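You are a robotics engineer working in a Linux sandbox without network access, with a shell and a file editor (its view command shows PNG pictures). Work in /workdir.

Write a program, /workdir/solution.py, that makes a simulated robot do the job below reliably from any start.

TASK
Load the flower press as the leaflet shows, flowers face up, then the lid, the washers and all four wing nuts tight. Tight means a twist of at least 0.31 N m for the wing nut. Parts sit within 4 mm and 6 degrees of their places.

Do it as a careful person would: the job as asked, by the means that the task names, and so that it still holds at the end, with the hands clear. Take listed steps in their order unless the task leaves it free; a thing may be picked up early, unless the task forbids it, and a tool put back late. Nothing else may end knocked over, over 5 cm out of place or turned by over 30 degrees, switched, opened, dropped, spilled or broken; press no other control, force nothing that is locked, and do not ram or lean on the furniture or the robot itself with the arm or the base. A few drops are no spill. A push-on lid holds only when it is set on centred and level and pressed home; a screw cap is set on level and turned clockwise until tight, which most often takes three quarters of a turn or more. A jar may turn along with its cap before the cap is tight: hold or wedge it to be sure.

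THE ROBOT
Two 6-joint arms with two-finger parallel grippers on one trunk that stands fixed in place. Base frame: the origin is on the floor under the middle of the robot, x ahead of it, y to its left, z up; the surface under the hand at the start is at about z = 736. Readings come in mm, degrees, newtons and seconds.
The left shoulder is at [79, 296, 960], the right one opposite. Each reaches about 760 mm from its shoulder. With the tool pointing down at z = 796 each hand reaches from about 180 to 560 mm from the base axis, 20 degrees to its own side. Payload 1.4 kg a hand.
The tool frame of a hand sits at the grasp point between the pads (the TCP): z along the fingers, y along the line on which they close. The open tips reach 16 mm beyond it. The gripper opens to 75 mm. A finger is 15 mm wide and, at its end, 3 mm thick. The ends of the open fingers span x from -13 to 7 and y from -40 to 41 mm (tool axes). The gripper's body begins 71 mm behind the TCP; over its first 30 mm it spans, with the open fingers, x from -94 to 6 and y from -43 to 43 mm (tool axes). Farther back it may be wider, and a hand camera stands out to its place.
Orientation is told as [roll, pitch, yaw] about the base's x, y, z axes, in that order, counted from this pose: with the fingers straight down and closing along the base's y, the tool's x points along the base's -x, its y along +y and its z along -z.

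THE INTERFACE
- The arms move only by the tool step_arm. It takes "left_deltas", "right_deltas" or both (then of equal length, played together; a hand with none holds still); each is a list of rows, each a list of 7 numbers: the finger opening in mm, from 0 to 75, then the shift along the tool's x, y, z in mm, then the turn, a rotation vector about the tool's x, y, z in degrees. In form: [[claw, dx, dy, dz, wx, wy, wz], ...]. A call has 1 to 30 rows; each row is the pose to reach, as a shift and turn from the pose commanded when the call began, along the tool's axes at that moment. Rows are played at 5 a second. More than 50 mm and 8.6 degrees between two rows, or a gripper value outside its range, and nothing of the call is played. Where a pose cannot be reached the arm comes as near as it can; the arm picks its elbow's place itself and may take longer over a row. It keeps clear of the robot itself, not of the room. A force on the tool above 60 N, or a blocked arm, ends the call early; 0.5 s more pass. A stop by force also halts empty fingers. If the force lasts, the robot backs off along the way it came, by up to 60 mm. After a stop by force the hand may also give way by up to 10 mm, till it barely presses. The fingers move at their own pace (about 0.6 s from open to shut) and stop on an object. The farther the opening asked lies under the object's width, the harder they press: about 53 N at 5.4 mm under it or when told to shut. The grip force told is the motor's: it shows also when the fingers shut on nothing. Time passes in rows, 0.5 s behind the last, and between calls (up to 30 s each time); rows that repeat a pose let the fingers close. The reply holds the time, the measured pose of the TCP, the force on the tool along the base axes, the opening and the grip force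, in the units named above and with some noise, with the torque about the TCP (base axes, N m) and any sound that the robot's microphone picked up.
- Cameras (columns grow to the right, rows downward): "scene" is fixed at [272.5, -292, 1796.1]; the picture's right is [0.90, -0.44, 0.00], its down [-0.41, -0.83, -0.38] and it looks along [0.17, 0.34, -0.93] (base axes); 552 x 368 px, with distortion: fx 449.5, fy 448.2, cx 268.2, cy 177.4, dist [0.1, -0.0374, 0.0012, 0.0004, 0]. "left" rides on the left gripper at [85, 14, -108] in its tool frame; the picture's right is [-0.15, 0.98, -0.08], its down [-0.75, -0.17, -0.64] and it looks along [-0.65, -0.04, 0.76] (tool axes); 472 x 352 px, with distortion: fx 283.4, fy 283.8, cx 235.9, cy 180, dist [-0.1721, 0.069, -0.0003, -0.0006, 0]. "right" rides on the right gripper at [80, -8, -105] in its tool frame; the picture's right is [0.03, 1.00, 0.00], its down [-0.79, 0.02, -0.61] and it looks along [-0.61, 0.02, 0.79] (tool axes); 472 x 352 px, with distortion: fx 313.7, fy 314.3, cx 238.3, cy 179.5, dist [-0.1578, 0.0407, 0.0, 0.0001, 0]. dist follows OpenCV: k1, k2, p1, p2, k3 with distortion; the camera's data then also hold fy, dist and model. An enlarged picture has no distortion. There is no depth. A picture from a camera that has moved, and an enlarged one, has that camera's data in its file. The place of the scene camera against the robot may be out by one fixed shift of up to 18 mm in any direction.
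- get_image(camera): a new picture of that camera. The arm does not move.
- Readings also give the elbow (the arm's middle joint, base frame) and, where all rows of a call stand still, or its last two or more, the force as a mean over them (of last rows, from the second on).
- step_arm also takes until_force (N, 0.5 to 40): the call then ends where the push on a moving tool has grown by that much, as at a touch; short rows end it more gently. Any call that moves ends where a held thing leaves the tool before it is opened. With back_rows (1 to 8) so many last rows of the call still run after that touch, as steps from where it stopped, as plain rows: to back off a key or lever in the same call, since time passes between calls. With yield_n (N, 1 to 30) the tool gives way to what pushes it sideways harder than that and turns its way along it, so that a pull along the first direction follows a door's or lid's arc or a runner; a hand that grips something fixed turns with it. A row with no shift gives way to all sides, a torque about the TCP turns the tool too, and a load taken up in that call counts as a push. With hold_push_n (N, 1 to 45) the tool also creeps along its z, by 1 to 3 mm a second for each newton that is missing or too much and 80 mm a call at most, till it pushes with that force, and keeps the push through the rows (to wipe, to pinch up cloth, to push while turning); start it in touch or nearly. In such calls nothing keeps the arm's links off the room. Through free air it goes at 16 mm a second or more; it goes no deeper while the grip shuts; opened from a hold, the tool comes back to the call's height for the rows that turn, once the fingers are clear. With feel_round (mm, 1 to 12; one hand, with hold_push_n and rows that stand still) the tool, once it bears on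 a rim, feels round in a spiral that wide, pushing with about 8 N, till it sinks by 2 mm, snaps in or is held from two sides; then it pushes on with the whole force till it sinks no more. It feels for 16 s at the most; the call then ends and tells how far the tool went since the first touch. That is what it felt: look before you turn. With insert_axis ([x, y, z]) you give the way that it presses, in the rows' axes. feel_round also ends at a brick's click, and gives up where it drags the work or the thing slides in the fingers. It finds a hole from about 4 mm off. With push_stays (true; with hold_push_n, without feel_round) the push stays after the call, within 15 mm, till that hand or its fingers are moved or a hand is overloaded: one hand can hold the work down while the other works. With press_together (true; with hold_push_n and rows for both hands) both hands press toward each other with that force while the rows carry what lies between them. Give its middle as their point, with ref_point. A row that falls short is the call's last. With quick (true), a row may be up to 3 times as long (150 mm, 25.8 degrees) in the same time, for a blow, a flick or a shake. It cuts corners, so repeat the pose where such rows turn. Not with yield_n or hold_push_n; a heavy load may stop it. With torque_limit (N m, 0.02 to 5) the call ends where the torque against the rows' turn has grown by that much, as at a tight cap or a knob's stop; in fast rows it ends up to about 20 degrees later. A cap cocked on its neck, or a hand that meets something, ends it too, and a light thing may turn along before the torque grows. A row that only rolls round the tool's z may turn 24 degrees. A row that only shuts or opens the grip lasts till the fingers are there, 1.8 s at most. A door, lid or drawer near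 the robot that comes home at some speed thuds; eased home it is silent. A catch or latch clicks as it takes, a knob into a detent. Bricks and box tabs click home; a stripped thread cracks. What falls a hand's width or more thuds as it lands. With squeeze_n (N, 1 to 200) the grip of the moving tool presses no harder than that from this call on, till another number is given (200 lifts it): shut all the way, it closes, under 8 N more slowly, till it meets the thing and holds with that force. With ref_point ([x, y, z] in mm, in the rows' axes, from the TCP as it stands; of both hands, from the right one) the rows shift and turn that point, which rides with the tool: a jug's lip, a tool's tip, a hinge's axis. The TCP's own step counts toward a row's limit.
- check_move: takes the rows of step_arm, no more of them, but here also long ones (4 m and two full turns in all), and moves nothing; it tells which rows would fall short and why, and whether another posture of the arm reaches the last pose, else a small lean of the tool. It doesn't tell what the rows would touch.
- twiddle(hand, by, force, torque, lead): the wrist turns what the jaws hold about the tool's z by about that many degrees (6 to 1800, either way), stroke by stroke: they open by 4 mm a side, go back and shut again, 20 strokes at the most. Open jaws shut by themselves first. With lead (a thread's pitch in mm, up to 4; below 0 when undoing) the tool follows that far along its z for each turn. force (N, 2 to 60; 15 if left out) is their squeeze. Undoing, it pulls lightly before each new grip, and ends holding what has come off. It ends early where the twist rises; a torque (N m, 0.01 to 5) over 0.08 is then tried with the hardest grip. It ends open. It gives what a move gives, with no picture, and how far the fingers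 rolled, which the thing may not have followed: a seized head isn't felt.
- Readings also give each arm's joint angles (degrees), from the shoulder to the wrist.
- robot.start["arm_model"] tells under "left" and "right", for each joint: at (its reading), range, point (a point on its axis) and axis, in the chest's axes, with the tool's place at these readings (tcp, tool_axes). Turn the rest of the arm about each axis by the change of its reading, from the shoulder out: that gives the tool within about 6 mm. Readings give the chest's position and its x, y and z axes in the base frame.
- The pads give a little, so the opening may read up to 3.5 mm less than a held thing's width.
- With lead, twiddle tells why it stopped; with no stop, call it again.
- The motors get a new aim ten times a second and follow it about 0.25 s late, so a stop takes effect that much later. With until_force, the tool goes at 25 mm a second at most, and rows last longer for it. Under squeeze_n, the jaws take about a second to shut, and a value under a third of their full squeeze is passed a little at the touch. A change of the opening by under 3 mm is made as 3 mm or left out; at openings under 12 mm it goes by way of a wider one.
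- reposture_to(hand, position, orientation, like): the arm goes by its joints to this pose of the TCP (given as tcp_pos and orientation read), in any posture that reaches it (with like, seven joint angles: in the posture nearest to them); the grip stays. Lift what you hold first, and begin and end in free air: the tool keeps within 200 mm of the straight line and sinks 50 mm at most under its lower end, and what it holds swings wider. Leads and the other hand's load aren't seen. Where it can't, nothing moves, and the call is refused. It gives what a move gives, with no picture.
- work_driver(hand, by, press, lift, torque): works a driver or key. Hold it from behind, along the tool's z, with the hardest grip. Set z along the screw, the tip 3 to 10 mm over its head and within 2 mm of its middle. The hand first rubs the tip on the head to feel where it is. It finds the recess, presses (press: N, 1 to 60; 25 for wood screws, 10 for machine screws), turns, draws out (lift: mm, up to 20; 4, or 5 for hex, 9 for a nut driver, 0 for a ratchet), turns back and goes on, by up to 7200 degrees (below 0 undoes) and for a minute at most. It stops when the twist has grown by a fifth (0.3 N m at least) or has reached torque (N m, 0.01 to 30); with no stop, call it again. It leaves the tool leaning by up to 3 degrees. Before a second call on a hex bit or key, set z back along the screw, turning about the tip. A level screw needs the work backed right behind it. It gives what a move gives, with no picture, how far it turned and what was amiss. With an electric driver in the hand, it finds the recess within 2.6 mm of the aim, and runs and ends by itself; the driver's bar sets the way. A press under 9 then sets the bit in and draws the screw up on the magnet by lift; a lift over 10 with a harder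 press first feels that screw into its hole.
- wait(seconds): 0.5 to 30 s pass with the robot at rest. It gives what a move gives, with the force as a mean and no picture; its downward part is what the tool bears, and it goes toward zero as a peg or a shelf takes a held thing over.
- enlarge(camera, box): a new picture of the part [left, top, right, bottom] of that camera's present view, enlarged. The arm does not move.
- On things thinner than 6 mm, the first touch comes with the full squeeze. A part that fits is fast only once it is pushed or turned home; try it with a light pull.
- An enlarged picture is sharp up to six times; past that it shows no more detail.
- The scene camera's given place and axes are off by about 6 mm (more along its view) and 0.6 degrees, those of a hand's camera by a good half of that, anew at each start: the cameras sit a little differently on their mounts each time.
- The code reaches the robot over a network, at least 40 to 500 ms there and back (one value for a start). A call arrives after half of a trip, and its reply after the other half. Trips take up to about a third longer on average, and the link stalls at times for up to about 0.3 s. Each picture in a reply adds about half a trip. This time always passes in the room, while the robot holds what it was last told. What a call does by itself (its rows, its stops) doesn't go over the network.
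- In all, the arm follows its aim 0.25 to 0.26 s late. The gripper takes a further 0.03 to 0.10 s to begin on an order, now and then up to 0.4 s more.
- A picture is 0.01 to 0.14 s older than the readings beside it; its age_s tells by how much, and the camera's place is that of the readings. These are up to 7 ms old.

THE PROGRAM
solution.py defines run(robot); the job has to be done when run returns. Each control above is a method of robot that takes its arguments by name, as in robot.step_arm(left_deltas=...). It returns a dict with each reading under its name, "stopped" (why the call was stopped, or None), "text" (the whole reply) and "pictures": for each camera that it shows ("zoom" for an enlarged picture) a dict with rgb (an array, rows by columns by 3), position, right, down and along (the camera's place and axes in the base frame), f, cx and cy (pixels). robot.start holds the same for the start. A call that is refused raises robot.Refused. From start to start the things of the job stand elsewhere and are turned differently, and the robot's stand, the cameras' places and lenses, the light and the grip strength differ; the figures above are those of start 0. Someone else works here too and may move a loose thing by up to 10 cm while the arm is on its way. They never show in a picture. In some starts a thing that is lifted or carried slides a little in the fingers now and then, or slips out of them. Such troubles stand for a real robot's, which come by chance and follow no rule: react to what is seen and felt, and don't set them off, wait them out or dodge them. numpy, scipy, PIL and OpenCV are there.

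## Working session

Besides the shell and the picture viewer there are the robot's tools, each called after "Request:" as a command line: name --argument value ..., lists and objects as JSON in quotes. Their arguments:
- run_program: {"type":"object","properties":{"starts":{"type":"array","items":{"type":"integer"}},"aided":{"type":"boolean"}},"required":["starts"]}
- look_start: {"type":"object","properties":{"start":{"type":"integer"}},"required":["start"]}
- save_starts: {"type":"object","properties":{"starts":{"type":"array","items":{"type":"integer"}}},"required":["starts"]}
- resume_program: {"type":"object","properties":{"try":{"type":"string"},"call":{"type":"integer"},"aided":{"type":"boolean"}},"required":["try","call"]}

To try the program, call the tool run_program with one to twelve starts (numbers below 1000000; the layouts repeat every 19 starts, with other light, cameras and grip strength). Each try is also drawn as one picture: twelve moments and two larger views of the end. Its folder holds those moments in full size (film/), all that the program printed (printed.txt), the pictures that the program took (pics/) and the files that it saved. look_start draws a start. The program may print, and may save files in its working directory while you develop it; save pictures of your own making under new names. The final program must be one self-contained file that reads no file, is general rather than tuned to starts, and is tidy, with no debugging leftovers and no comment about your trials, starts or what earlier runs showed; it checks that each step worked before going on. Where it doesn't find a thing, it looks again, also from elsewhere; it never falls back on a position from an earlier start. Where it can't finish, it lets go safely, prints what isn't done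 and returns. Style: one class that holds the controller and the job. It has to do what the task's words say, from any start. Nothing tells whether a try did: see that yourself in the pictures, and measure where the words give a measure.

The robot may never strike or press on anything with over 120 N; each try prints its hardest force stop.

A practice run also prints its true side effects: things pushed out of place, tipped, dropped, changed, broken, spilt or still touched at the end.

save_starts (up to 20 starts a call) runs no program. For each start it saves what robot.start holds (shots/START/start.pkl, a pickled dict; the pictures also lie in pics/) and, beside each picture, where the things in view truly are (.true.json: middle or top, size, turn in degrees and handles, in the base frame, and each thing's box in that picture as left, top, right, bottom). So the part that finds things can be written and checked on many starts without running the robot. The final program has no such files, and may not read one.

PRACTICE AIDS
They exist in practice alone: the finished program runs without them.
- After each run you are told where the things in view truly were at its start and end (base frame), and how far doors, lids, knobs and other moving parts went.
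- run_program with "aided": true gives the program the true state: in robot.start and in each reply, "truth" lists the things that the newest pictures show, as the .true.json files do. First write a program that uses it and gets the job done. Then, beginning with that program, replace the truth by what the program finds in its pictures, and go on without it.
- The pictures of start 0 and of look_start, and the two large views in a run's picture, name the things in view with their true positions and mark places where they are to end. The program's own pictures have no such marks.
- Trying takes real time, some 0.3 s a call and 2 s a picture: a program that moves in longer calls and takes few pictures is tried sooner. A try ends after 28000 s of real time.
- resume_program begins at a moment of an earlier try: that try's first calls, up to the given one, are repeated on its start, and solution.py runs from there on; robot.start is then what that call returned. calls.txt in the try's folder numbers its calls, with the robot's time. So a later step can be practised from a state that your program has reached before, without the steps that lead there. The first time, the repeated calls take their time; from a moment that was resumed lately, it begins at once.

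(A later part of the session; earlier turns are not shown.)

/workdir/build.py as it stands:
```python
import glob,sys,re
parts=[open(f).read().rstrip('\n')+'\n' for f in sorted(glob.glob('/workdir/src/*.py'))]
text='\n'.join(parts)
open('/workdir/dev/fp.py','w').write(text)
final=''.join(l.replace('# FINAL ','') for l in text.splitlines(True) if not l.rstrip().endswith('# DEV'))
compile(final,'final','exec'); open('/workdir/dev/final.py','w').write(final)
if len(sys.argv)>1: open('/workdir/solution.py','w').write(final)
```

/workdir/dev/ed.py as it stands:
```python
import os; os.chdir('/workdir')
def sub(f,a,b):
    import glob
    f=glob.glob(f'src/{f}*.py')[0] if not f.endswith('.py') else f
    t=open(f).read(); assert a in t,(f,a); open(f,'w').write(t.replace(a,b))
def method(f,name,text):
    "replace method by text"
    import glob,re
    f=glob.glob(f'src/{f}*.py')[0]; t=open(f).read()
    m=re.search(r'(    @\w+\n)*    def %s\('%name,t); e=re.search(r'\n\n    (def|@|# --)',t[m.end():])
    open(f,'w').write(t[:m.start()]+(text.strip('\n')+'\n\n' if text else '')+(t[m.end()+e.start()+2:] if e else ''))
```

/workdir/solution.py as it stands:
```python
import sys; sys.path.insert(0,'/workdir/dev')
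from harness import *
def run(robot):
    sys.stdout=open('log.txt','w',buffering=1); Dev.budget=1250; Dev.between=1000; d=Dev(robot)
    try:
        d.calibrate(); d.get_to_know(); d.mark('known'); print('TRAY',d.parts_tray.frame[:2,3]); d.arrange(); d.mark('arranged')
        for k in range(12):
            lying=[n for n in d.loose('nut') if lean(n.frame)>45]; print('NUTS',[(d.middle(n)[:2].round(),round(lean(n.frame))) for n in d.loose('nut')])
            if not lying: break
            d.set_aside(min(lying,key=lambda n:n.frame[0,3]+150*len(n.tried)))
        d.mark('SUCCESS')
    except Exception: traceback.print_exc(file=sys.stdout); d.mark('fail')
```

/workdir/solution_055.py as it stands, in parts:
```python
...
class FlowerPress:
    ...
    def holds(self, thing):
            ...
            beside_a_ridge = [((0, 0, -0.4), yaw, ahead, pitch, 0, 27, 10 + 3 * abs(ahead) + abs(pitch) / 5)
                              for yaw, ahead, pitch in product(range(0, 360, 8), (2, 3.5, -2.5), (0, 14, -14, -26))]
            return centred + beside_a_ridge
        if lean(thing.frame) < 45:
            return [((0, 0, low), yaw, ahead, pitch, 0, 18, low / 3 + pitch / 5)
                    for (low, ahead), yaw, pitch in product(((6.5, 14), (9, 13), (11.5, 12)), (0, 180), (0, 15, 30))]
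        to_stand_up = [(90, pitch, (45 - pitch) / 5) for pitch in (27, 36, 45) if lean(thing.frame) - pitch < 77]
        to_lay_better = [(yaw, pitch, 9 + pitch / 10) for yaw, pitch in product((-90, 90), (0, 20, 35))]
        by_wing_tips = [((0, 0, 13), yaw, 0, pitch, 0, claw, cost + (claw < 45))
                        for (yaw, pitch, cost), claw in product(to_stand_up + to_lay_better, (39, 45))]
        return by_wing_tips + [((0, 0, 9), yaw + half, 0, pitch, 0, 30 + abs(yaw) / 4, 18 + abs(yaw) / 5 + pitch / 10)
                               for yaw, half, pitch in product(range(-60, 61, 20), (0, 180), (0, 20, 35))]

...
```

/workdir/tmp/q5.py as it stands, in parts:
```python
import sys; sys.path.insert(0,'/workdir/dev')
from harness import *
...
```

Request:
run_program --starts '[126,131,125,127,128,133]' --aided true

```text
start 126: the program ran to its end; ended at 582 s after 268 calls; force stops 0; side effects: none; picture: runs/056_start126/film.png
truly, at the start (base frame, mm): flower press base middle [525.0, 169.0, 776.0], turned 153.0 degrees; spacer card middle [441.0, 357.0, 755.0], turned 101.0 degrees; daisy blotter middle [649.0, 492.0, 755.0], turned 90.0 degrees; spacer card middle [658.0, 352.0, 755.0], turned -75.0 degrees; pansy blotter middle [513.0, 353.0, 755.0], turned 94.0 degrees; spacer card middle [508.0, 497.0, 755.0], turned -83.0 degrees; fern blotter middle [579.0, 355.0, 755.0], turned 93.0 degrees; spacer card middle [583.0, 495.0, 755.0], turned -91.0 degrees; flower press lid middle [586.0, -76.0, 770.0], turned -117.0 degrees; thick washer middle [525.0, -1.0, 753.0], turned 89.0 degrees; thick washer middle [523.0, -57.0, 753.0], turned 100.0 degrees; thick washer middle [529.0, -179.0, 753.0], turned -83.0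 degrees; wing nut middle [367.0, 35.0, 747.0], turned 135.0 degrees; wing nut middle [394.0, -138.0, 747.0], turned 43.0 degrees; wing nut middle [290.0, -215.0, 747.0], turned 103.0 degrees; wing nut middle [438.0, -191.0, 751.0], turned -21.0 degrees
truly, at the end (base frame, mm): flower press base middle [334.0, 64.0, 776.0], turned -125.0 degrees; spacer card middle [310.0, 347.0, 755.0], turned 103.0 degrees; daisy blotter middle [515.0, 488.0, 755.0], turned 91.0 degrees; spacer card middle [527.0, 348.0, 755.0], turned -74.0 degrees; pansy blotter middle [383.0, 345.0, 755.0], turned 95.0 degrees; spacer card middle [374.0, 488.0, 755.0], turned -81.0 degrees; fern blotter middle [449.0, 349.0, 755.0], turned 95.0 degrees; spacer card middle [448.0, 489.0, 755.0], turned -89.0 degrees; flower press lid middle [586.0, -76.0, 770.0], turned -117.0 degrees; thick washer middle [525.0, -1.0, 753.0], turned 89.0 degrees; thick washer middle [523.0, -57.0, 753.0], turned 100.0 degrees; wing nut middle [300.0, -139.0, 747.0], turned -165.0 degrees; wing nut middle [394.0, -138.0, 747.0], turned 43.0 degrees; wing nut middle [438.0, -191.0, 751.0], turned -21.0 degrees; blotter tray middle [413.0, 416.0, 745.0], turned -88.0 degrees; wing nut tray middle [539.0, -87.0, 745.0], turned -89.0 degrees

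start 131: the program ran to its end; ended at 673 s after 382 calls; force stops 0; side effects: none; picture: runs/056_start131/film.png
truly, at the start (base frame, mm): flower press base middle [513.0, 104.0, 783.0], turned -160.0 degrees; spacer card middle [609.0, 407.0, 764.0], turned -103.0 degrees; daisy blotter middle [446.0, 304.0, 764.0], turned -101.0 degrees; spacer card middle [655.0, 258.0, 764.0], turned 82.0 degrees; fern blotter middle [536.0, 424.0, 764.0], turned -108.0 degrees; spacer card middle [508.0, 290.0, 764.0], turned -95.0 degrees; pansy blotter middle [582.0, 281.0, 764.0], turned 69.0 degrees; spacer card middle [674.0, 392.0, 764.0], turned -106.0 degrees; flower press lid middle [560.0, -125.0, 780.0], turned 34.0 degrees; thick washer middle [533.0, -49.0, 764.0], turned 60.0 degrees; thick washer middle [515.0, -99.0, 764.0], turned -96.0 degrees; thick washer middle [481.0, -199.0, 764.0], turned -102.0 degrees; wing nut middle [357.0, -41.0, 754.0], turned -90.0 degrees; wing nut middle [315.0, -260.0, 754.0], turned -91.0 degrees; wing nut middle [355.0, -91.0, 754.0], turned 123.0 degrees; wing nut middle [406.0, -159.0, 761.0], turned -134.0 degrees
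truly, at the end (base frame, mm): flower press base middle [343.0, -6.0, 783.0], turned -123.0 degrees; spacer card middle [472.0, 410.0, 764.0], turned -102.0 degrees; daisy blotter middle [311.0, 304.0, 764.0], turned -100.0 degrees; fern blotter middle [398.0, 425.0, 764.0], turned -107.0 degrees; pansy blotter middle [447.0, 283.0, 764.0], turned 70.0 degrees; spacer card middle [537.0, 395.0, 764.0], turned -105.0 degrees; flower press lid middle [560.0, -125.0, 780.0], turned 34.0 degrees; thick washer middle [481.0, -199.0, 764.0], turned -102.0 degrees; wing nut middle [303.0, -148.0, 757.0], turned 18.0 degrees; wing nut middle [309.0, -219.0, 757.0], turned -153.0 degrees; wing nut middle [356.0, -265.0, 757.0], turned -18.0 degrees; blotter tray middle [425.0, 349.0, 755.0], turned -100.0 degrees; wing nut tray middle [518.0, -129.0, 756.0], turned -109.0 degrees

start 125: the program ran to its end; ended at 629 s after 343 calls; force stops 0; side effects: none; picture: runs/056_start125/film.png
truly, at the start (base frame, mm): flower press base middle [498.0, 190.0, 780.0], turned -157.0 degrees; spacer card middle [351.0, 377.0, 762.0], turned -85.0 degrees; daisy blotter middle [427.0, 523.0, 762.0], turned 91.0 degrees; spacer card middle [584.0, 384.0, 762.0], turned 83.0 degrees; pansy blotter middle [579.0, 521.0, 762.0], turned -94.0 degrees; spacer card middle [433.0, 377.0, 762.0], turned 100.0 degrees; fern blotter middle [505.0, 526.0, 762.0], turned 94.0 degrees; spacer card middle [510.0, 381.0, 762.0], turned 91.0 degrees; flower press lid middle [571.0, -53.0, 777.0], turned 62.0 degrees; thick washer middle [527.0, 3.0, 761.0], turned 86.0 degrees; thick washer middle [522.0, -50.0, 761.0], turned 82.0 degrees; thick washer middle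 [522.0, -109.0, 761.0], turned 75.0 degrees; thick washer middle [520.0, -161.0, 761.0], turned 80.0 degrees; wing nut middle [435.0, -10.0, 758.0], turned -112.0 degrees; wing nut middle [469.0, -233.0, 754.0], turned 81.0 degrees; wing nut middle [328.0, -192.0, 754.0], turned 24.0 degrees
truly, at the end (base frame, mm): flower press base middle [319.0, 9.0, 780.0], turned -122.0 degrees; spacer card middle [280.0, 350.0, 762.0], turned -84.0 degrees; daisy blotter middle [352.0, 498.0, 762.0], turned 92.0 degrees; spacer card middle [513.0, 363.0, 762.0], turned 85.0 degrees; pansy blotter middle [505.0, 500.0, 762.0], turned -92.0 degrees; spacer card middle [362.0, 352.0, 762.0], turned 101.0 degrees; fern blotter middle [430.0, 503.0, 762.0], turned 96.0 degrees; spacer card middle [440.0, 359.0, 762.0], turned 93.0 degrees; flower press lid middle [571.0, -53.0, 777.0], turned 62.0 degrees; thick washer middle [527.0, 3.0, 761.0], turned 86.0 degrees; thick washer middle [522.0, -109.0, 761.0], turned 75.0 degrees; thick washer middle [520.0, -161.0, 761.0], turned 80.0 degrees; wing nut middle [435.0, -10.0, 758.0], turned -112.0 degrees; wing nut middle [469.0, -233.0, 754.0], turned 81.0 degrees; wing nut middle [328.0, -192.0, 754.0], turned 24.0 degrees; wing nut middle [444.0, -151.0, 758.0], turned -5.0 degrees

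start 127: the program ran to its end; ended at 599 s after 378 calls; force stops 0; side effects: none; picture: runs/056_start127/film.png
truly, at the start (base frame, mm): flower press base middle [511.0, 89.0, 772.0], turned 7.0 degrees; spacer card middle [414.0, 277.0, 755.0], turned -93.0 degrees; daisy blotter middle [513.0, 404.0, 755.0], turned -104.0 degrees; spacer card middle [640.0, 246.0, 755.0], turned -83.0 degrees; pansy blotter middle [590.0, 399.0, 755.0], turned -106.0 degrees; spacer card middle [565.0, 254.0, 755.0], turned 84.0 degrees; fern blotter middle [485.0, 266.0, 755.0], turned -87.0 degrees; spacer card middle [665.0, 385.0, 755.0], turned 80.0 degrees; flower press lid middle [550.0, -118.0, 768.0], turned -109.0 degrees; thick washer middle [496.0, -78.0, 753.0], turned -88.0 degrees; thick washer middle [492.0, -134.0, 754.0], turned -93.0 degrees; thick washer middle [489.0, -191.0, 753.0], turned -85.0 degrees; thick washer middle [485.0, -252.0, 753.0], turned -93.0 degrees; wing nut middle [329.0, -101.0, 744.0], turned -2.0 degrees; wing nut middle [283.0, -141.0, 744.0], turned 35.0 degrees; wing nut middle [302.0, -249.0, 744.0], turned 44.0 degrees
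truly, at the end (base frame, mm): flower press base middle [337.0, 30.0, 772.0], turned 54.0 degrees; spacer card middle [293.0, 285.0, 755.0], turned -92.0 degrees; daisy blotter middle [391.0, 413.0, 755.0], turned -103.0 degrees; spacer card middle [519.0, 255.0, 755.0], turned -83.0 degrees; pansy blotter middle [468.0, 408.0, 755.0], turned -106.0 degrees; spacer card middle [444.0, 263.0, 755.0], turned 85.0 degrees; fern blotter middle [365.0, 275.0, 755.0], turned -86.0 degrees; spacer card middle [544.0, 394.0, 755.0], turned 80.0 degrees; flower press lid middle [550.0, -118.0, 768.0], turned -109.0 degrees; thick washer middle [496.0, -78.0, 753.0], turned -88.0 degrees; thick washer middle [492.0, -134.0, 754.0], turned -93.0 degrees; thick washer middle [489.0, -191.0, 753.0], turned -85.0 degrees; thick washer middle [485.0, -252.0, 753.0], turned -93.0 degrees; wing nut middle [325.0, -309.0, 747.0], turned -9.0 degrees; wing nut middle [300.0, -130.0, 747.0], turned 11.0 degrees; wing nut middle [305.0, -204.0, 747.0], turned -150.0 degrees

start 128: the program ran to its end; ended at 573 s after 348 calls; force stops 0; side effects: none; picture: runs/056_start128/film.png
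truly, at the start (base frame, mm): flower press base middle [491.0, -81.0, 776.0], turned 169.0 degrees; spacer card middle [395.0, 129.0, 755.0], turned -87.0 degrees; daisy blotter middle [475.0, 138.0, 755.0], turned -79.0 degrees; spacer card middle [637.0, 151.0, 755.0], turned 101.0 degrees; fern blotter middle [560.0, 148.0, 755.0], turned 101.0 degrees; spacer card middle [464.0, 286.0, 755.0], turned -93.0 degrees; pansy blotter middle [545.0, 297.0, 755.0], turned -82.0 degrees; spacer card middle [629.0, 302.0, 755.0], turned 95.0 degrees; flower press lid middle [636.0, -293.0, 771.0], turned 15.0 degrees; thick washer middle [578.0, -224.0, 754.0], turned 101.0 degrees; thick washer middle [605.0, -387.0, 754.0], turned -87.0 degrees; wing nut middle [434.0, -235.0, 745.0], turned 56.0 degrees; wing nut middle [387.0, -386.0, 746.0], turned -87.0 degrees; wing nut middle [456.0, -288.0, 745.0], turned -124.0 degrees; wing nut middle [563.0, -378.0, 752.0], turned -62.0 degrees; blotter tray middle [512.0, 214.0, 746.0], turned -84.0 degrees
truly, at the end (base frame, mm): flower press base middle [342.0, -18.0, 776.0], turned -126.0 degrees; spacer card middle [314.0, 187.0, 755.0], turned -86.0 degrees; daisy blotter middle [393.0, 197.0, 755.0], turned -78.0 degrees; spacer card middle [555.0, 211.0, 755.0], turned 102.0 degrees; fern blotter middle [479.0, 207.0, 755.0], turned 101.0 degrees; spacer card middle [381.0, 345.0, 755.0], turned -93.0 degrees; pansy blotter middle [462.0, 356.0, 755.0], turned -81.0 degrees; spacer card middle [546.0, 363.0, 755.0], turned 96.0 degrees; flower press lid middle [637.0, -293.0, 771.0], turned 15.0 degrees; thick washer middle [579.0, -224.0, 754.0], turned 101.0 degrees; thick washer middle [606.0, -387.0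, 754.0], turned -87.0 degrees; wing nut middle [352.0, -368.0, 748.0], turned -42.0 degrees; wing nut middle [344.0, -224.0, 748.0], turned 179.0 degrees; wing nut middle [313.0, -169.0, 748.0], turned -136.0 degrees; wing nut middle [564.0, -379.0, 752.0], turned -62.0 degrees; iron middle [267.0, 690.0, 959.0], turned -84.0 degrees
truly, parts that move: iron heat dial turns from 0 (shut) to 270 (open) degrees: 0 at the start, 0 to 0 on the way, 0 at the end

start 133: the program ran to its end; ended at 1040 s after 525 calls; force stops 0; side effects: none; picture: runs/056_start133/film.png
truly, at the start (base frame, mm): flower press base middle [547.0, 99.0, 772.0], turned 51.0 degrees; spacer card middle [609.0, 291.0, 751.0], turned -102.0 degrees; daisy blotter middle [679.0, 271.0, 751.0], turned 69.0 degrees; spacer card middle [457.0, 327.0, 751.0], turned 71.0 degrees; pansy blotter middle [636.0, 433.0, 751.0], turned -86.0 degrees; spacer card middle [560.0, 447.0, 751.0], turned 87.0 degrees; fern blotter middle [717.0, 417.0, 751.0], turned 83.0 degrees; spacer card middle [534.0, 310.0, 751.0], turned -102.0 degrees; flower press lid middle [602.0, -122.0, 767.0], turned -94.0 degrees; thick washer middle [534.0, -56.0, 752.0], turned -92.0 degrees; thick washer middle [532.0, -107.0, 752.0], turned 79.0 degrees; thick washer middle [529.0, -166.0, 752.0], turned -96.0 degrees; thick washer middle [525.0, -224.0, 752.0], turned -68.0 degrees; wing nut middle [404.0, -6.0, 742.0], turned 14.0 degrees; wing nut middle [450.0, -288.0, 741.0], turned 86.0 degrees; wing nut middle [388.0, -200.0, 742.0], turned -60.0 degrees
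truly, at the end (base frame, mm): flower press base middle [344.0, -6.0, 772.0], turned 55.0 degrees; spacer card middle [440.0, 301.0, 751.0], turned -100.0 degrees; daisy blotter middle [510.0, 283.0, 751.0], turned 71.0 degrees; spacer card middle [287.0, 332.0, 751.0], turned 73.0 degrees; pansy blotter middle [463.0, 443.0, 751.0], turned -84.0 degrees; spacer card middle [386.0, 455.0, 751.0], turned 89.0 degrees; fern blotter middle [544.0, 430.0, 751.0], turned 85.0 degrees; spacer card middle [364.0, 317.0, 751.0], turned -100.0 degrees; flower press lid middle [602.0, -122.0, 767.0], turned -94.0 degrees; thick washer middle [534.0, -56.0, 752.0], turned -92.0 degrees; thick washer middle [532.0, -107.0, 752.0], turned 79.0 degrees; thick washer middle [529.0, -166.0, 752.0], turned -96.0 degrees; thick washer middle [525.0, -224.0, 752.0], turned -68.0 degrees; wing nut middle [339.0, -225.0, 745.0], turned -165.0 degrees; wing nut middle [309.0, -153.0, 745.0], turned -137.0 degrees; wing nut middle [363.0, -296.0, 745.0], turned -19.0 degrees
```

```bash
cd /workdir && cp solution_055.py solution.py; for s in 126 131 125 127 128 133; do echo == $s; grep -v '^  \[' runs/056_start$s/log.txt | awk '/CK known/{f=1} f' | grep -E 'grasp nut|berth|NUTS|CK|TRAY|draw|Error' | sed 's/array//g; s/np.float64//g; s/  */ /g' | cut -c1-125 | head -56; done
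```

```text
== 126
CK known 177 t=379 real=405
TRAY [538.27 -90.68]
grasp nut [367.8 32.99 748.2 ] ('right', [(0, 0, 6.5), 0, 14, 0, 0], 18, '5.3')
 berth 0 0.0 0 (2.8, ([ 314.65, -136.51, 760.29]), 14.45655348078741)
CK arranged 267 t=580 real=588
NUTS [(([ 287., -217.]), 1), (([ 299., -141.]), 1), (([ 394., -141.]), 1), (([ 438., -194.]), 1)]
CK SUCCESS 268 t=582 real=589
== 131
CK known 175 t=306 real=368
TRAY [ 511.6 -134.08]
grasp nut [352.81 -44.47 755.22] ('right', [(0, 0, 13), 90, 0, 45, 0], 45, '6.6')
 berth 41 0.0 0 ((6.835008857051445), ([ 297.72, -152.28, 773.22]), 105.60775425719345)
grasp nut [349.58 -95.5 755.32] ('right', [(0, 0, 13), -90, 0, 0, 0], 45, '13.5')
 berth 96 0.7 1 ((8.08142942254479), ([ 381.01, -297.92, 767.88]), -104.86396896440289)
CK arranged 301 t=539 real=588
NUTS [(([ 296., -151.]), 0), (([ 307., -264.]), 117), (([ 380., -300.]), 115), (([ 401., -164.]), 1)]
grasp nut [ 307.17 -264.03 755.02] ('right', [(0, 0, 13), 90, 0, 0, 0], 45, '13.6')
 berth 96 1.3 0 ((6.781482846327391), ([ 301.83, -224.22, 768.91]), -58.42991610154728)
NUTS [(([ 296., -151.]), 0), (([ 304., -219.]), 97), (([ 380., -300.]), 115), (([ 401., -164.]), 1)]
grasp nut [ 303.94 -219.41 756.51] ('right', [(0, 0, 13), 90, 0, 45, 0], 45, '5.0')
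 berth 20 0.0 0 (2.8, ([ 302.44, -227.98, 770.24]), -72.80633107825632)
NUTS [(([ 296., -151.]), 0), (([ 302., -222.]), 1), (([ 380., -300.]), 115), (([ 401., -164.]), 1)]
grasp nut [ 380.17 -299.66 755.29] ('right', [(0, 0, 13), 90, 0, 45, 0], 45, '5.7')
 berth 41 0.0 0 ((6.256640048732435), ([ 343.02, -272.92, 773.49]), 74.46562414252602)
NUTS [(([ 296., -151.]), 0), (([ 302., -222.]), 1), (([ 346., -270.]), 0), (([ 401., -164.]), 1)]
CK SUCCESS 382 t=672 real=786
== 125
CK known 247 t=451 real=525
TRAY [534.55 -85.6 ]
CK arranged 342 t=628 real=751
NUTS [(([ 325., -196.]), 2), (([436., -17.]), 2), (([ 444., -158.]), 2), (([ 466., -238.]), 0)]
CK SUCCESS 343 t=629 real=751
== 127
CK known 175 t=277 real=349
TRAY [ 500.88 -160.44]
grasp nut [ 327.16 -101.22 745.43] ('right', [(0, 0, 13), 90, 0, 45, 0], 45, '5.7')
 berth 41 0.0 0 ((6.53994432829867), ([ 323.42, -312.29, 761.36]), 74.72559302388026)
grasp nut [ 281.57 -140.96 745.46] ('right', [(0, 0, 13), -90, 0, 0, 0], 45, '13.7')
 berth 96 0.0 1 ((8.193465235027112), ([ 297.24, -137.43, 758.65]), -60.53596988375419)
grasp nut [ 298.81 -139.49 745.43] ('right', [(0, 0, 13), 90, 0, 45, 0], 45, '7.3')
 berth 41 0.0 0 ((6.676127251256869), ([ 297.7 , -131.98, 761.71]), 104.74871550914001)
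CK arranged 326 t=519 real=590
NUTS [(([ 300., -247.]), 94), (([ 324., -307.]), 0), (([ 297., -128.]), 1), (([ 415., -265.]), 2)]
grasp nut [ 300.3 -247.13 745.94] ('right', [(0, 0, 13), -90, 0, 0, 0], 45, '13.6')
 berth 96 0.0 0 ((7.2191330911975875), ([ 299.36, -202. , 757.82]), -74.62458741901943)
NUTS [(([ 301., -199.]), 95), (([ 324., -307.]), 0), (([ 297., -128.]), 1), (([ 415., -265.]), 2)]
grasp nut [ 300.9 -198.72 745.74] ('right', [(0, 0, 13), 90, 0, 45, 0], 45, '7.0')
 berth 20 0.0 0 (2.8, ([ 302.5 , -208.66, 759.61]), -71.95010818358841)
NUTS [(([ 305., -203.]), 0), (([ 324., -307.]), 0), (([ 297., -128.]), 1), (([ 415., -265.]), 2)]
CK SUCCESS 378 t=599 real=736
== 128
CK known 175 t=283 real=342
TRAY [ 601.02 -296.76]
CK arranged 244 t=407 real=466
NUTS [(([ 387., -384.]), 96), (([ 455., -286.]), 115), (([ 434., -234.]), 117), (([ 563., -375.]), 1)]
grasp nut [ 386.5 -384.11 747.37] ('right', [(0, 0, 13), 90, 0, 36, 0], 45, '8.0')
 berth 28 0.0 0 (2.8, ([ 339.94, -223.88, 763.43]), -89.97483824729363)
NUTS [(([ 341., -223.]), 1), (([ 455., -286.]), 115), (([ 434., -234.]), 117), (([ 563., -375.]), 1)]
grasp nut [ 433.54 -233.53 746.94] ('right', [(0, 0, 13), -90, 0, 20, 0], 45, '15.9')
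 berth 118 0.0 1 ((8.176569112901635), ([ 340.07, -338.25, 760.24]), 89.41087360683015)
NUTS [(([ 341., -223.]), 1), (([ 455., -286.]), 115), (([ 339., -336.]), 116), (([ 563., -375.]), 1)]
grasp nut [ 339.32 -336.35 746.75] ('right', [(0, 0, 13), 90, 0, 45, 0], 45, '7.5')
 berth 41 0.0 0 ((6.084835052696241), ([ 345.48, -372. , 763.58]), 59.90861301790598)
NUTS [(([ 341., -223.]), 1), (([ 455., -286.]), 115), (([ 350., -367.]), 1), (([ 563., -375.]), 1)]
grasp nut [ 455.06 -285.77 746.93] ('right', [(0, 0, 13), 90, 0, 45, 0], 39, '6.5')
 berth 41 0.0 0 ((7.441329042409021), ([ 307.24, -167.79, 763.84]), -44.0512787025843)
NUTS [(([ 341., -223.]), 1), (([ 310., -167.]), 1), (([ 350., -367.]), 1), (([ 563., -375.]), 1)]
CK SUCCESS 348 t=573 real=634
== 133
CK known 177 t=352 real=423
TRAY [ 543.01 -134.77]
grasp nut [403.88 -3.58 742.93] ('right', [(0, 0, 9), 0, 0, 20, 0], 30.0, '24.9')
 berth 96 0.8 0 ((6.849558212766858), ([ 336.98, -216.98, 754.48]), -8.817462378712404)
CK arranged 268 t=556 real=614
NUTS [(([ 453., -286.]), 119), (([ 337., -222.]), 96), (([ 391., -198.]), 97), (([ 445., -196.]), 1)]
grasp nut [ 337.08 -222.44 743.44] ('right', [(0, 0, 13), 90, 0, 45, 0], 45, '5.3')
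 berth 20 0.0 0 (2.8, ([ 340.02, -226.18, 757.72]), -87.80519414927609)
NUTS [(([ 453., -286.]), 119), (([ 341., -223.]), 1), (([ 391., -198.]), 97), (([ 445., -196.]), 1)]
grasp nut [ 390.96 -198.04 742.6 ] ('right', [(0, 0, 13), 90, 0, 36, 0], 45, '7.7')
NUTS [(([ 453., -286.]), 119), (([ 341., -223.]), 1), (([ 391., -199.]), 97), (([ 445., -196.]), 1)]
grasp nut [ 452.65 -286.09 742.08] ('right', [(0, 0, 13), -90, 0, 0, 0], 45, '13.5')
 berth 96 0.7 1 ((8.438173712638942), ([ 299.01, -160.19, 754.48]), -75.33247334770974)
NUTS [(([ 300., -165.]), 116), (([ 341., -223.]), 1), (([ 391., -199.]), 97), (([ 445., -196.]), 1)]
grasp nut [ 300.05 -164.56 742.11] ('right', [(0, 0, 13), 90, 0, 45, 0], 45, '5.9')
 berth 41 0.0 0 ((6.92286833172777), ([ 306.62, -147.58, 759.53]), -46.090960904411766)
NUTS [(([ 310., -151.]), 0), (([ 341., -223.]), 1), (([ 391., -199.]), 97), (([ 445., -196.]), 1)]
grasp nut [ 390.92 -198.52 742.65] ('right', [(0, 0, 13), 90, 0, 45, 0], 45, '8.0')
NUTS [(([ 310., -151.]), 0), (([ 341., -223.]), 1), (([ 391., -199.]), 95), (([ 445., -196.]), 1)]
grasp nut [ 390.71 -198.59 742.87] ('right', [(0, 0, 13), 90, 0, 27, 0], 45, '8.7')
grasp nut [ 397.92 -159.27 742.43] ('right', [(0, 0, 13), 90, 0, 27, 0], 45, '12.3')
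grasp nut [ 384.02 -159.27 742.43] ('right', [(0, 0, 13), 90, 0, 27, 0], 45, '12.3')
grasp nut [ 370.97 -164.02 742.43] ('right', [(0, 0, 13), 90, 0, 27, 0], 45, '12.4')
grasp nut [ 360.33 -172.95 742.43] ('right', [(0, 0, 13), 90, 0, 27, 0], 45, '12.6')
grasp nut [ 353.38 -184.98 742.43] ('right', [(0, 0, 13), 90, 0, 27, 0], 39, '13.8')
grasp nut [ 350.97 -198.66 742.43] ('right', [(0, 0, 9), 180, 0, 0, 0], 30.0, '23.1')
grasp nut [ 360.33 -224.37 742.43] ('right', [(0, 0, 13), 90, 0, 27, 0], 45, '12.9')
grasp nut [ 370.97 -233.3 742.43] ('right', [(0, 0, 9), 0, 0, 0, 0], 30.0, '22.9')
grasp nut [ 384.02 -238.05 742.43] ('right', [(0, 0, 13), 90, 0, 27, 0], 39, '13.5')
grasp nut [ 397.92 -238.05 742.43] ('right', [(0, 0, 9), 60, 0, 20, 0], 45.0, '37.5')
draw 6.0 [-6.95 39.39 0. ] (-0.0, 180.0)
NUTS [(([ 310., -151.]), 0), (([ 341., -223.]), 1), (([ 389., -202.]), 96), (([ 445., -196.]), 1)]
grasp nut [ 389.13 -201.84 743.61] ('right', [(0, 0, 13), 90, 0, 36, 0], 45, '9.9')
NUTS [(([ 310., -151.]), 0), (([ 341., -223.]), 1), (([ 390., -202.]), 95), (([ 445., -196.]), 1)]
grasp nut [ 389.76 -201.96 743.73] ('right', [(0, 0, 13), 90, 0, 45, 0], 45, '10.2')
NUTS [(([ 310., -151.]), 0), (([ 341., -223.]), 1), (([ 389., -202.]), 95), (([ 445., -196.]), 1)]
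grasp nut [ 389.34 -202.26 743.71] ('right', [(0, 0, 13), 90, 0, 27, 0], 45, '10.8')
 berth 41 0.0 0 ((6.185629067969279), ([ 359.81, -296.1 , 761.99]), 84.37082913480391)
NUTS [(([ 310., -151.]), 0), (([ 341., -223.]), 1), (([ 364., -294.]), 0), (([ 445., -196.]), 1)]
CK SUCCESS 525 t=1040 real=1138
```

```bash
cd /workdir && grep -v '^  \[' runs/056_start133/log.txt | awk '/CK arranged/{f=1} f' | grep -v "NUTS\|742.43\]" | sed 's/  */ /g' | cut -c1-130 | sed -n 7,70p
```

```text
 berth 20 0.0 0 (2.8, array([ 340.02, -226.18, 757.72]), -87.80519414927609)
grasp nut [ 390.96 -198.04 742.6 ] ('right', [(0, 0, 13), 90, 0, 36, 0], 45, '7.7')
 settled [ 3.6 2.82 0.23 0.17 -0.84 0.47] [ 13.09 24.35 143.77 -21.42 78.52 -16.82]
 settled [ 3.49 2.92 0.02 0.16 -0.79 0.45] [ 13.12 24.36 143.79 -21.5 78.51 -16.81]
 settled [ 3.52 2.97 0.04 0.16 -0.79 0.54] [ 13.1 24.39 143.78 -21.5 78.5 -16.88]
 settled [ 3.52 2.99 0.03 0.16 -0.79 0.4 ] [ 13.1 24.36 143.8 -21.49 78.5 -16.88]
grasp nut [ 452.65 -286.09 742.08] ('right', [(0, 0, 13), -90, 0, 0, 0], 45, '13.5')
 settled [-0.06 0. -0.63 0.2 -0.01 0.11] [ 0.91 52.37 82.65 46.26 88.68 1.71]
 settled [-0.06 0.11 -0.62 0.2 -0.01 0.01] [ 0.91 52.37 82.65 46.26 88.68 1.71]
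 seized 30.4 [ 0.27 -0.32 0.15 -0.19 0.1 -0.24]
 held 0.93 1 [ 0.38 -0.02 -0.59 0.25 0.12 -0.06] 30.4
 berth 96 0.7 1 (np.float64(8.438173712638942), array([ 299.01, -160.19, 754.48]), -75.33247334770974)
grasp nut [ 300.05 -164.56 742.11] ('right', [(0, 0, 13), 90, 0, 45, 0], 45, '5.9')
 settled [1.34 0.42 0.19 0.5 0.05 0.45] [ 9.54 28.98 134.55 22.37 43.73 -99.9 ]
 settled [0.53 0.51 0.11 0.46 0.22 0.51] [ 9.55 28.98 134.57 22.19 43.73 -99.9 ]
 seized 30.7 [ 0.62 -0.5 -0. -0.48 -0.14 0.5 ]
 held 0.95 1 [ 0.13 0.02 -0.09 -0.34 0.15 -0.23] 30.7
 berth 41 0.0 0 (np.float64(6.92286833172777), array([ 306.62, -147.58, 759.53]), -46.090960904411766)
grasp nut [ 390.92 -198.52 742.65] ('right', [(0, 0, 13), 90, 0, 45, 0], 45, '8.0')
 settled [ 3.7 0.92 0.22 -0.02 -0.89 -0.07] [ 11.39 26.33 152.06 -40.42 75.19 -16.4 ]
 settled [ 3.59 0.57 0.18 -0.2 -0.4 -0.17] [ 11.49 26.6 152.44 -41.59 75.2 -16.28]
 settled [ 4.17 1.31 0.49 -0.16 -0.61 -0.05] [ 11.3 26.5 152.3 -41.19 75.2 -16.29]
 settled [ 3.73 1.62 -0.01 -0.2 -0.45 0. ] [ 11.21 26.53 152.44 -41.48 75.09 -16.3 ]
grasp nut [ 390.71 -198.59 742.87] ('right', [(0, 0, 13), 90, 0, 27, 0], 45, '8.7')
 settled [ 3.37 1.11 -0.16 0.05 -0.71 0.25] [ 14.73 26.06 134.39 -5.21 81.39 -16.39]
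 settled [ 3.2 1.21 -0.24 0.13 -0.68 0.14] [ 14.71 26.05 134.41 -5.2 81.3 -16.68]
 settled [ 3.72 0.58 -0.34 0.08 -0.73 0.04] [ 14.87 26.08 134.41 -5.2 81.41 -16.5 ]
 settled [ 3.37 1.01 -0.33 0.08 -0.73 0.1 ] [ 14.8 26.04 134.43 -5.19 81.41 -16.49]
draw 6.0 [-6.95 39.39 0. ] (-0.0, 180.0)
grasp nut [ 389.13 -201.84 743.61] ('right', [(0, 0, 13), 90, 0, 36, 0], 45, '9.9')
 settled [ 4.46 1.68 0.08 0.36 -0.89 0.29] [ 12.32 24.14 144.01 -20.99 77.4 -18.69]
 settled [ 4.51 1.5 -0.12 0.41 -0.82 0.27] [ 12.31 24.13 144.01 -21. 77.29 -18.99]
 settled [ 4.28 1.74 -0.14 0.4 -0.83 0.03] [ 12.39 24.13 144.01 -21. 77.29 -19. ]
 settled [ 4.3 1.89 -0.16 0.4 -0.83 0.11] [ 12.24 24.13 144.01 -21. 77.27 -19.01]
grasp nut [ 389.76 -201.96 743.73] ('right', [(0, 0, 13), 90, 0, 45, 0], 45, '10.2')
 settled [ 3.6 1.74 0.11 -0.24 -0.42 -0.19] [ 10.09 26.44 152.57 -41.2 73.62 -17.88]
 settled [ 3.54 2.7 0.66 -0.08 -0.48 0.29] [ 10.41 26.48 152.55 -41.2 74. -17.79]
 settled [ 3.4 2.58 0.17 -0.07 -0.54 0.28] [ 10.41 26.47 152.5 -41.08 74. -17.79]
 settled [ 3.43 2.81 -0.01 -0.06 -0.49 0.21] [ 10.43 26.46 152.56 -41.21 74.08 -17.69]
grasp nut [ 389.34 -202.26 743.71] ('right', [(0, 0, 13), 90, 0, 27, 0], 45, '10.8')
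 settled [ 2.01 1.29 -0.81 -0.1 0.08 -0.2 ] [ 13.42 25.82 135.08 -5.82 79.09 -21.19]
 settled [ 2.03 1.83 -0.99 -0.14 0.12 0.33] [ 13.59 25.84 135.1 -5.9 79.1 -21.37]
 settled [ 2.05 1.94 -1.36 0.16 -0.95 0.21] [ 13.38 26.25 133.78 -3.82 78.83 -21.8 ]
 settled [ 1.87 1.9 -1.7 0.29 -0.92 -0.14] [ 13.61 26.22 133.82 -3.88 79.28 -21.3 ]
 seized 30.2 [-1.68 -2.08 0.72 -0.27 0.91 2.64]
 held 0.95 1 [ 0.14 0.05 -0.21 -0.11 -0. -0.11] 30.2
 berth 41 0.0 0 (np.float64(6.185629067969279), array([ 359.81, -296.1 , 761.99]), 84.37082913480391)
CK SUCCESS 525 t=1040 real=1138
```

```bash
cd /workdir && python3 - <<'E'
import sys; sys.path.insert(0,'/workdir/dev')
from ed import *
sub('60','claw, cost + (claw < 45))','claw, cost + ((claw < 45) + len(thing.tried)) % 2)')
E
python3 build.py x && rm -rf src_057 && cp -r src src_057 && cp solution.py solution_057.py && python3 -c "import solution" && awk 'length>120' solution.py | wc -l && diff solution_055.py solution.py; python3 tmp/q5.py | grep grasp | head -3
```

```text
0
1463c1463
<         by_wing_tips = [((0, 0, 13), yaw, 0, pitch, 0, claw, cost + (claw < 45))
---
>         by_wing_tips = [((0, 0, 13), yaw, 0, pitch, 0, claw, cost + ((claw < 45) + len(thing.tried)) % 2)
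1758c1758,1760
<         """Puts a nut on a free spot near the robot, as nearly upright as the hand can turn it."""
---
>         """Puts a nut on a free spot well inside the table's edges, as nearly upright as the hand can turn it."""
>         sunk = self.underside(nut) - apply(nut.frame, self.corners(nut))[:, 2].min()
>         nut.frame = shifted(nut.frame, max(sunk + 0.1, 0) * UP)
1781c1783,1785
<         merit = np.minimum(room, 55) - (stretch / 35) ** 2 - 25 * (spots[:, 1] > -130) - 25 * at_trunk
---
>         toward_edge = np.maximum(self.parts_tray.frame[1, 3] - 150 - spots[:, 1], 0)
>         merit = (np.minimum(room, 55) - (stretch / 35) ** 2 - (toward_edge / 10) ** 2
>                  - 25 * (spots[:, 1] > -130) - 25 * at_trunk)
1787c1791
<                     cost += min(self.strain(arm, self.aimed(spot + 15 * UP, yaw + 90, 45), 45, nut), 50)
---
>                     cost += min(self.strain(arm, self.aimed(spot + 17 * UP, yaw + 90, 45), 45, nut), 50)
97 -172 grasp nut [ 340.4  -380.13  753.87] ('right', [(0, 0, 13), 90, 0, 45, 0], 45, '5.9')
97 180 grasp nut [ 340.   -379.66  753.87] ('right', [(0, 0, 13), 90, 0, 45, 0], 45, '5.7')
97 165 grasp nut [ 339.09 -380.55  753.87] ('right', [(0, 0, 13), 90, 0, 36, 0], 45, '7.9')
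```

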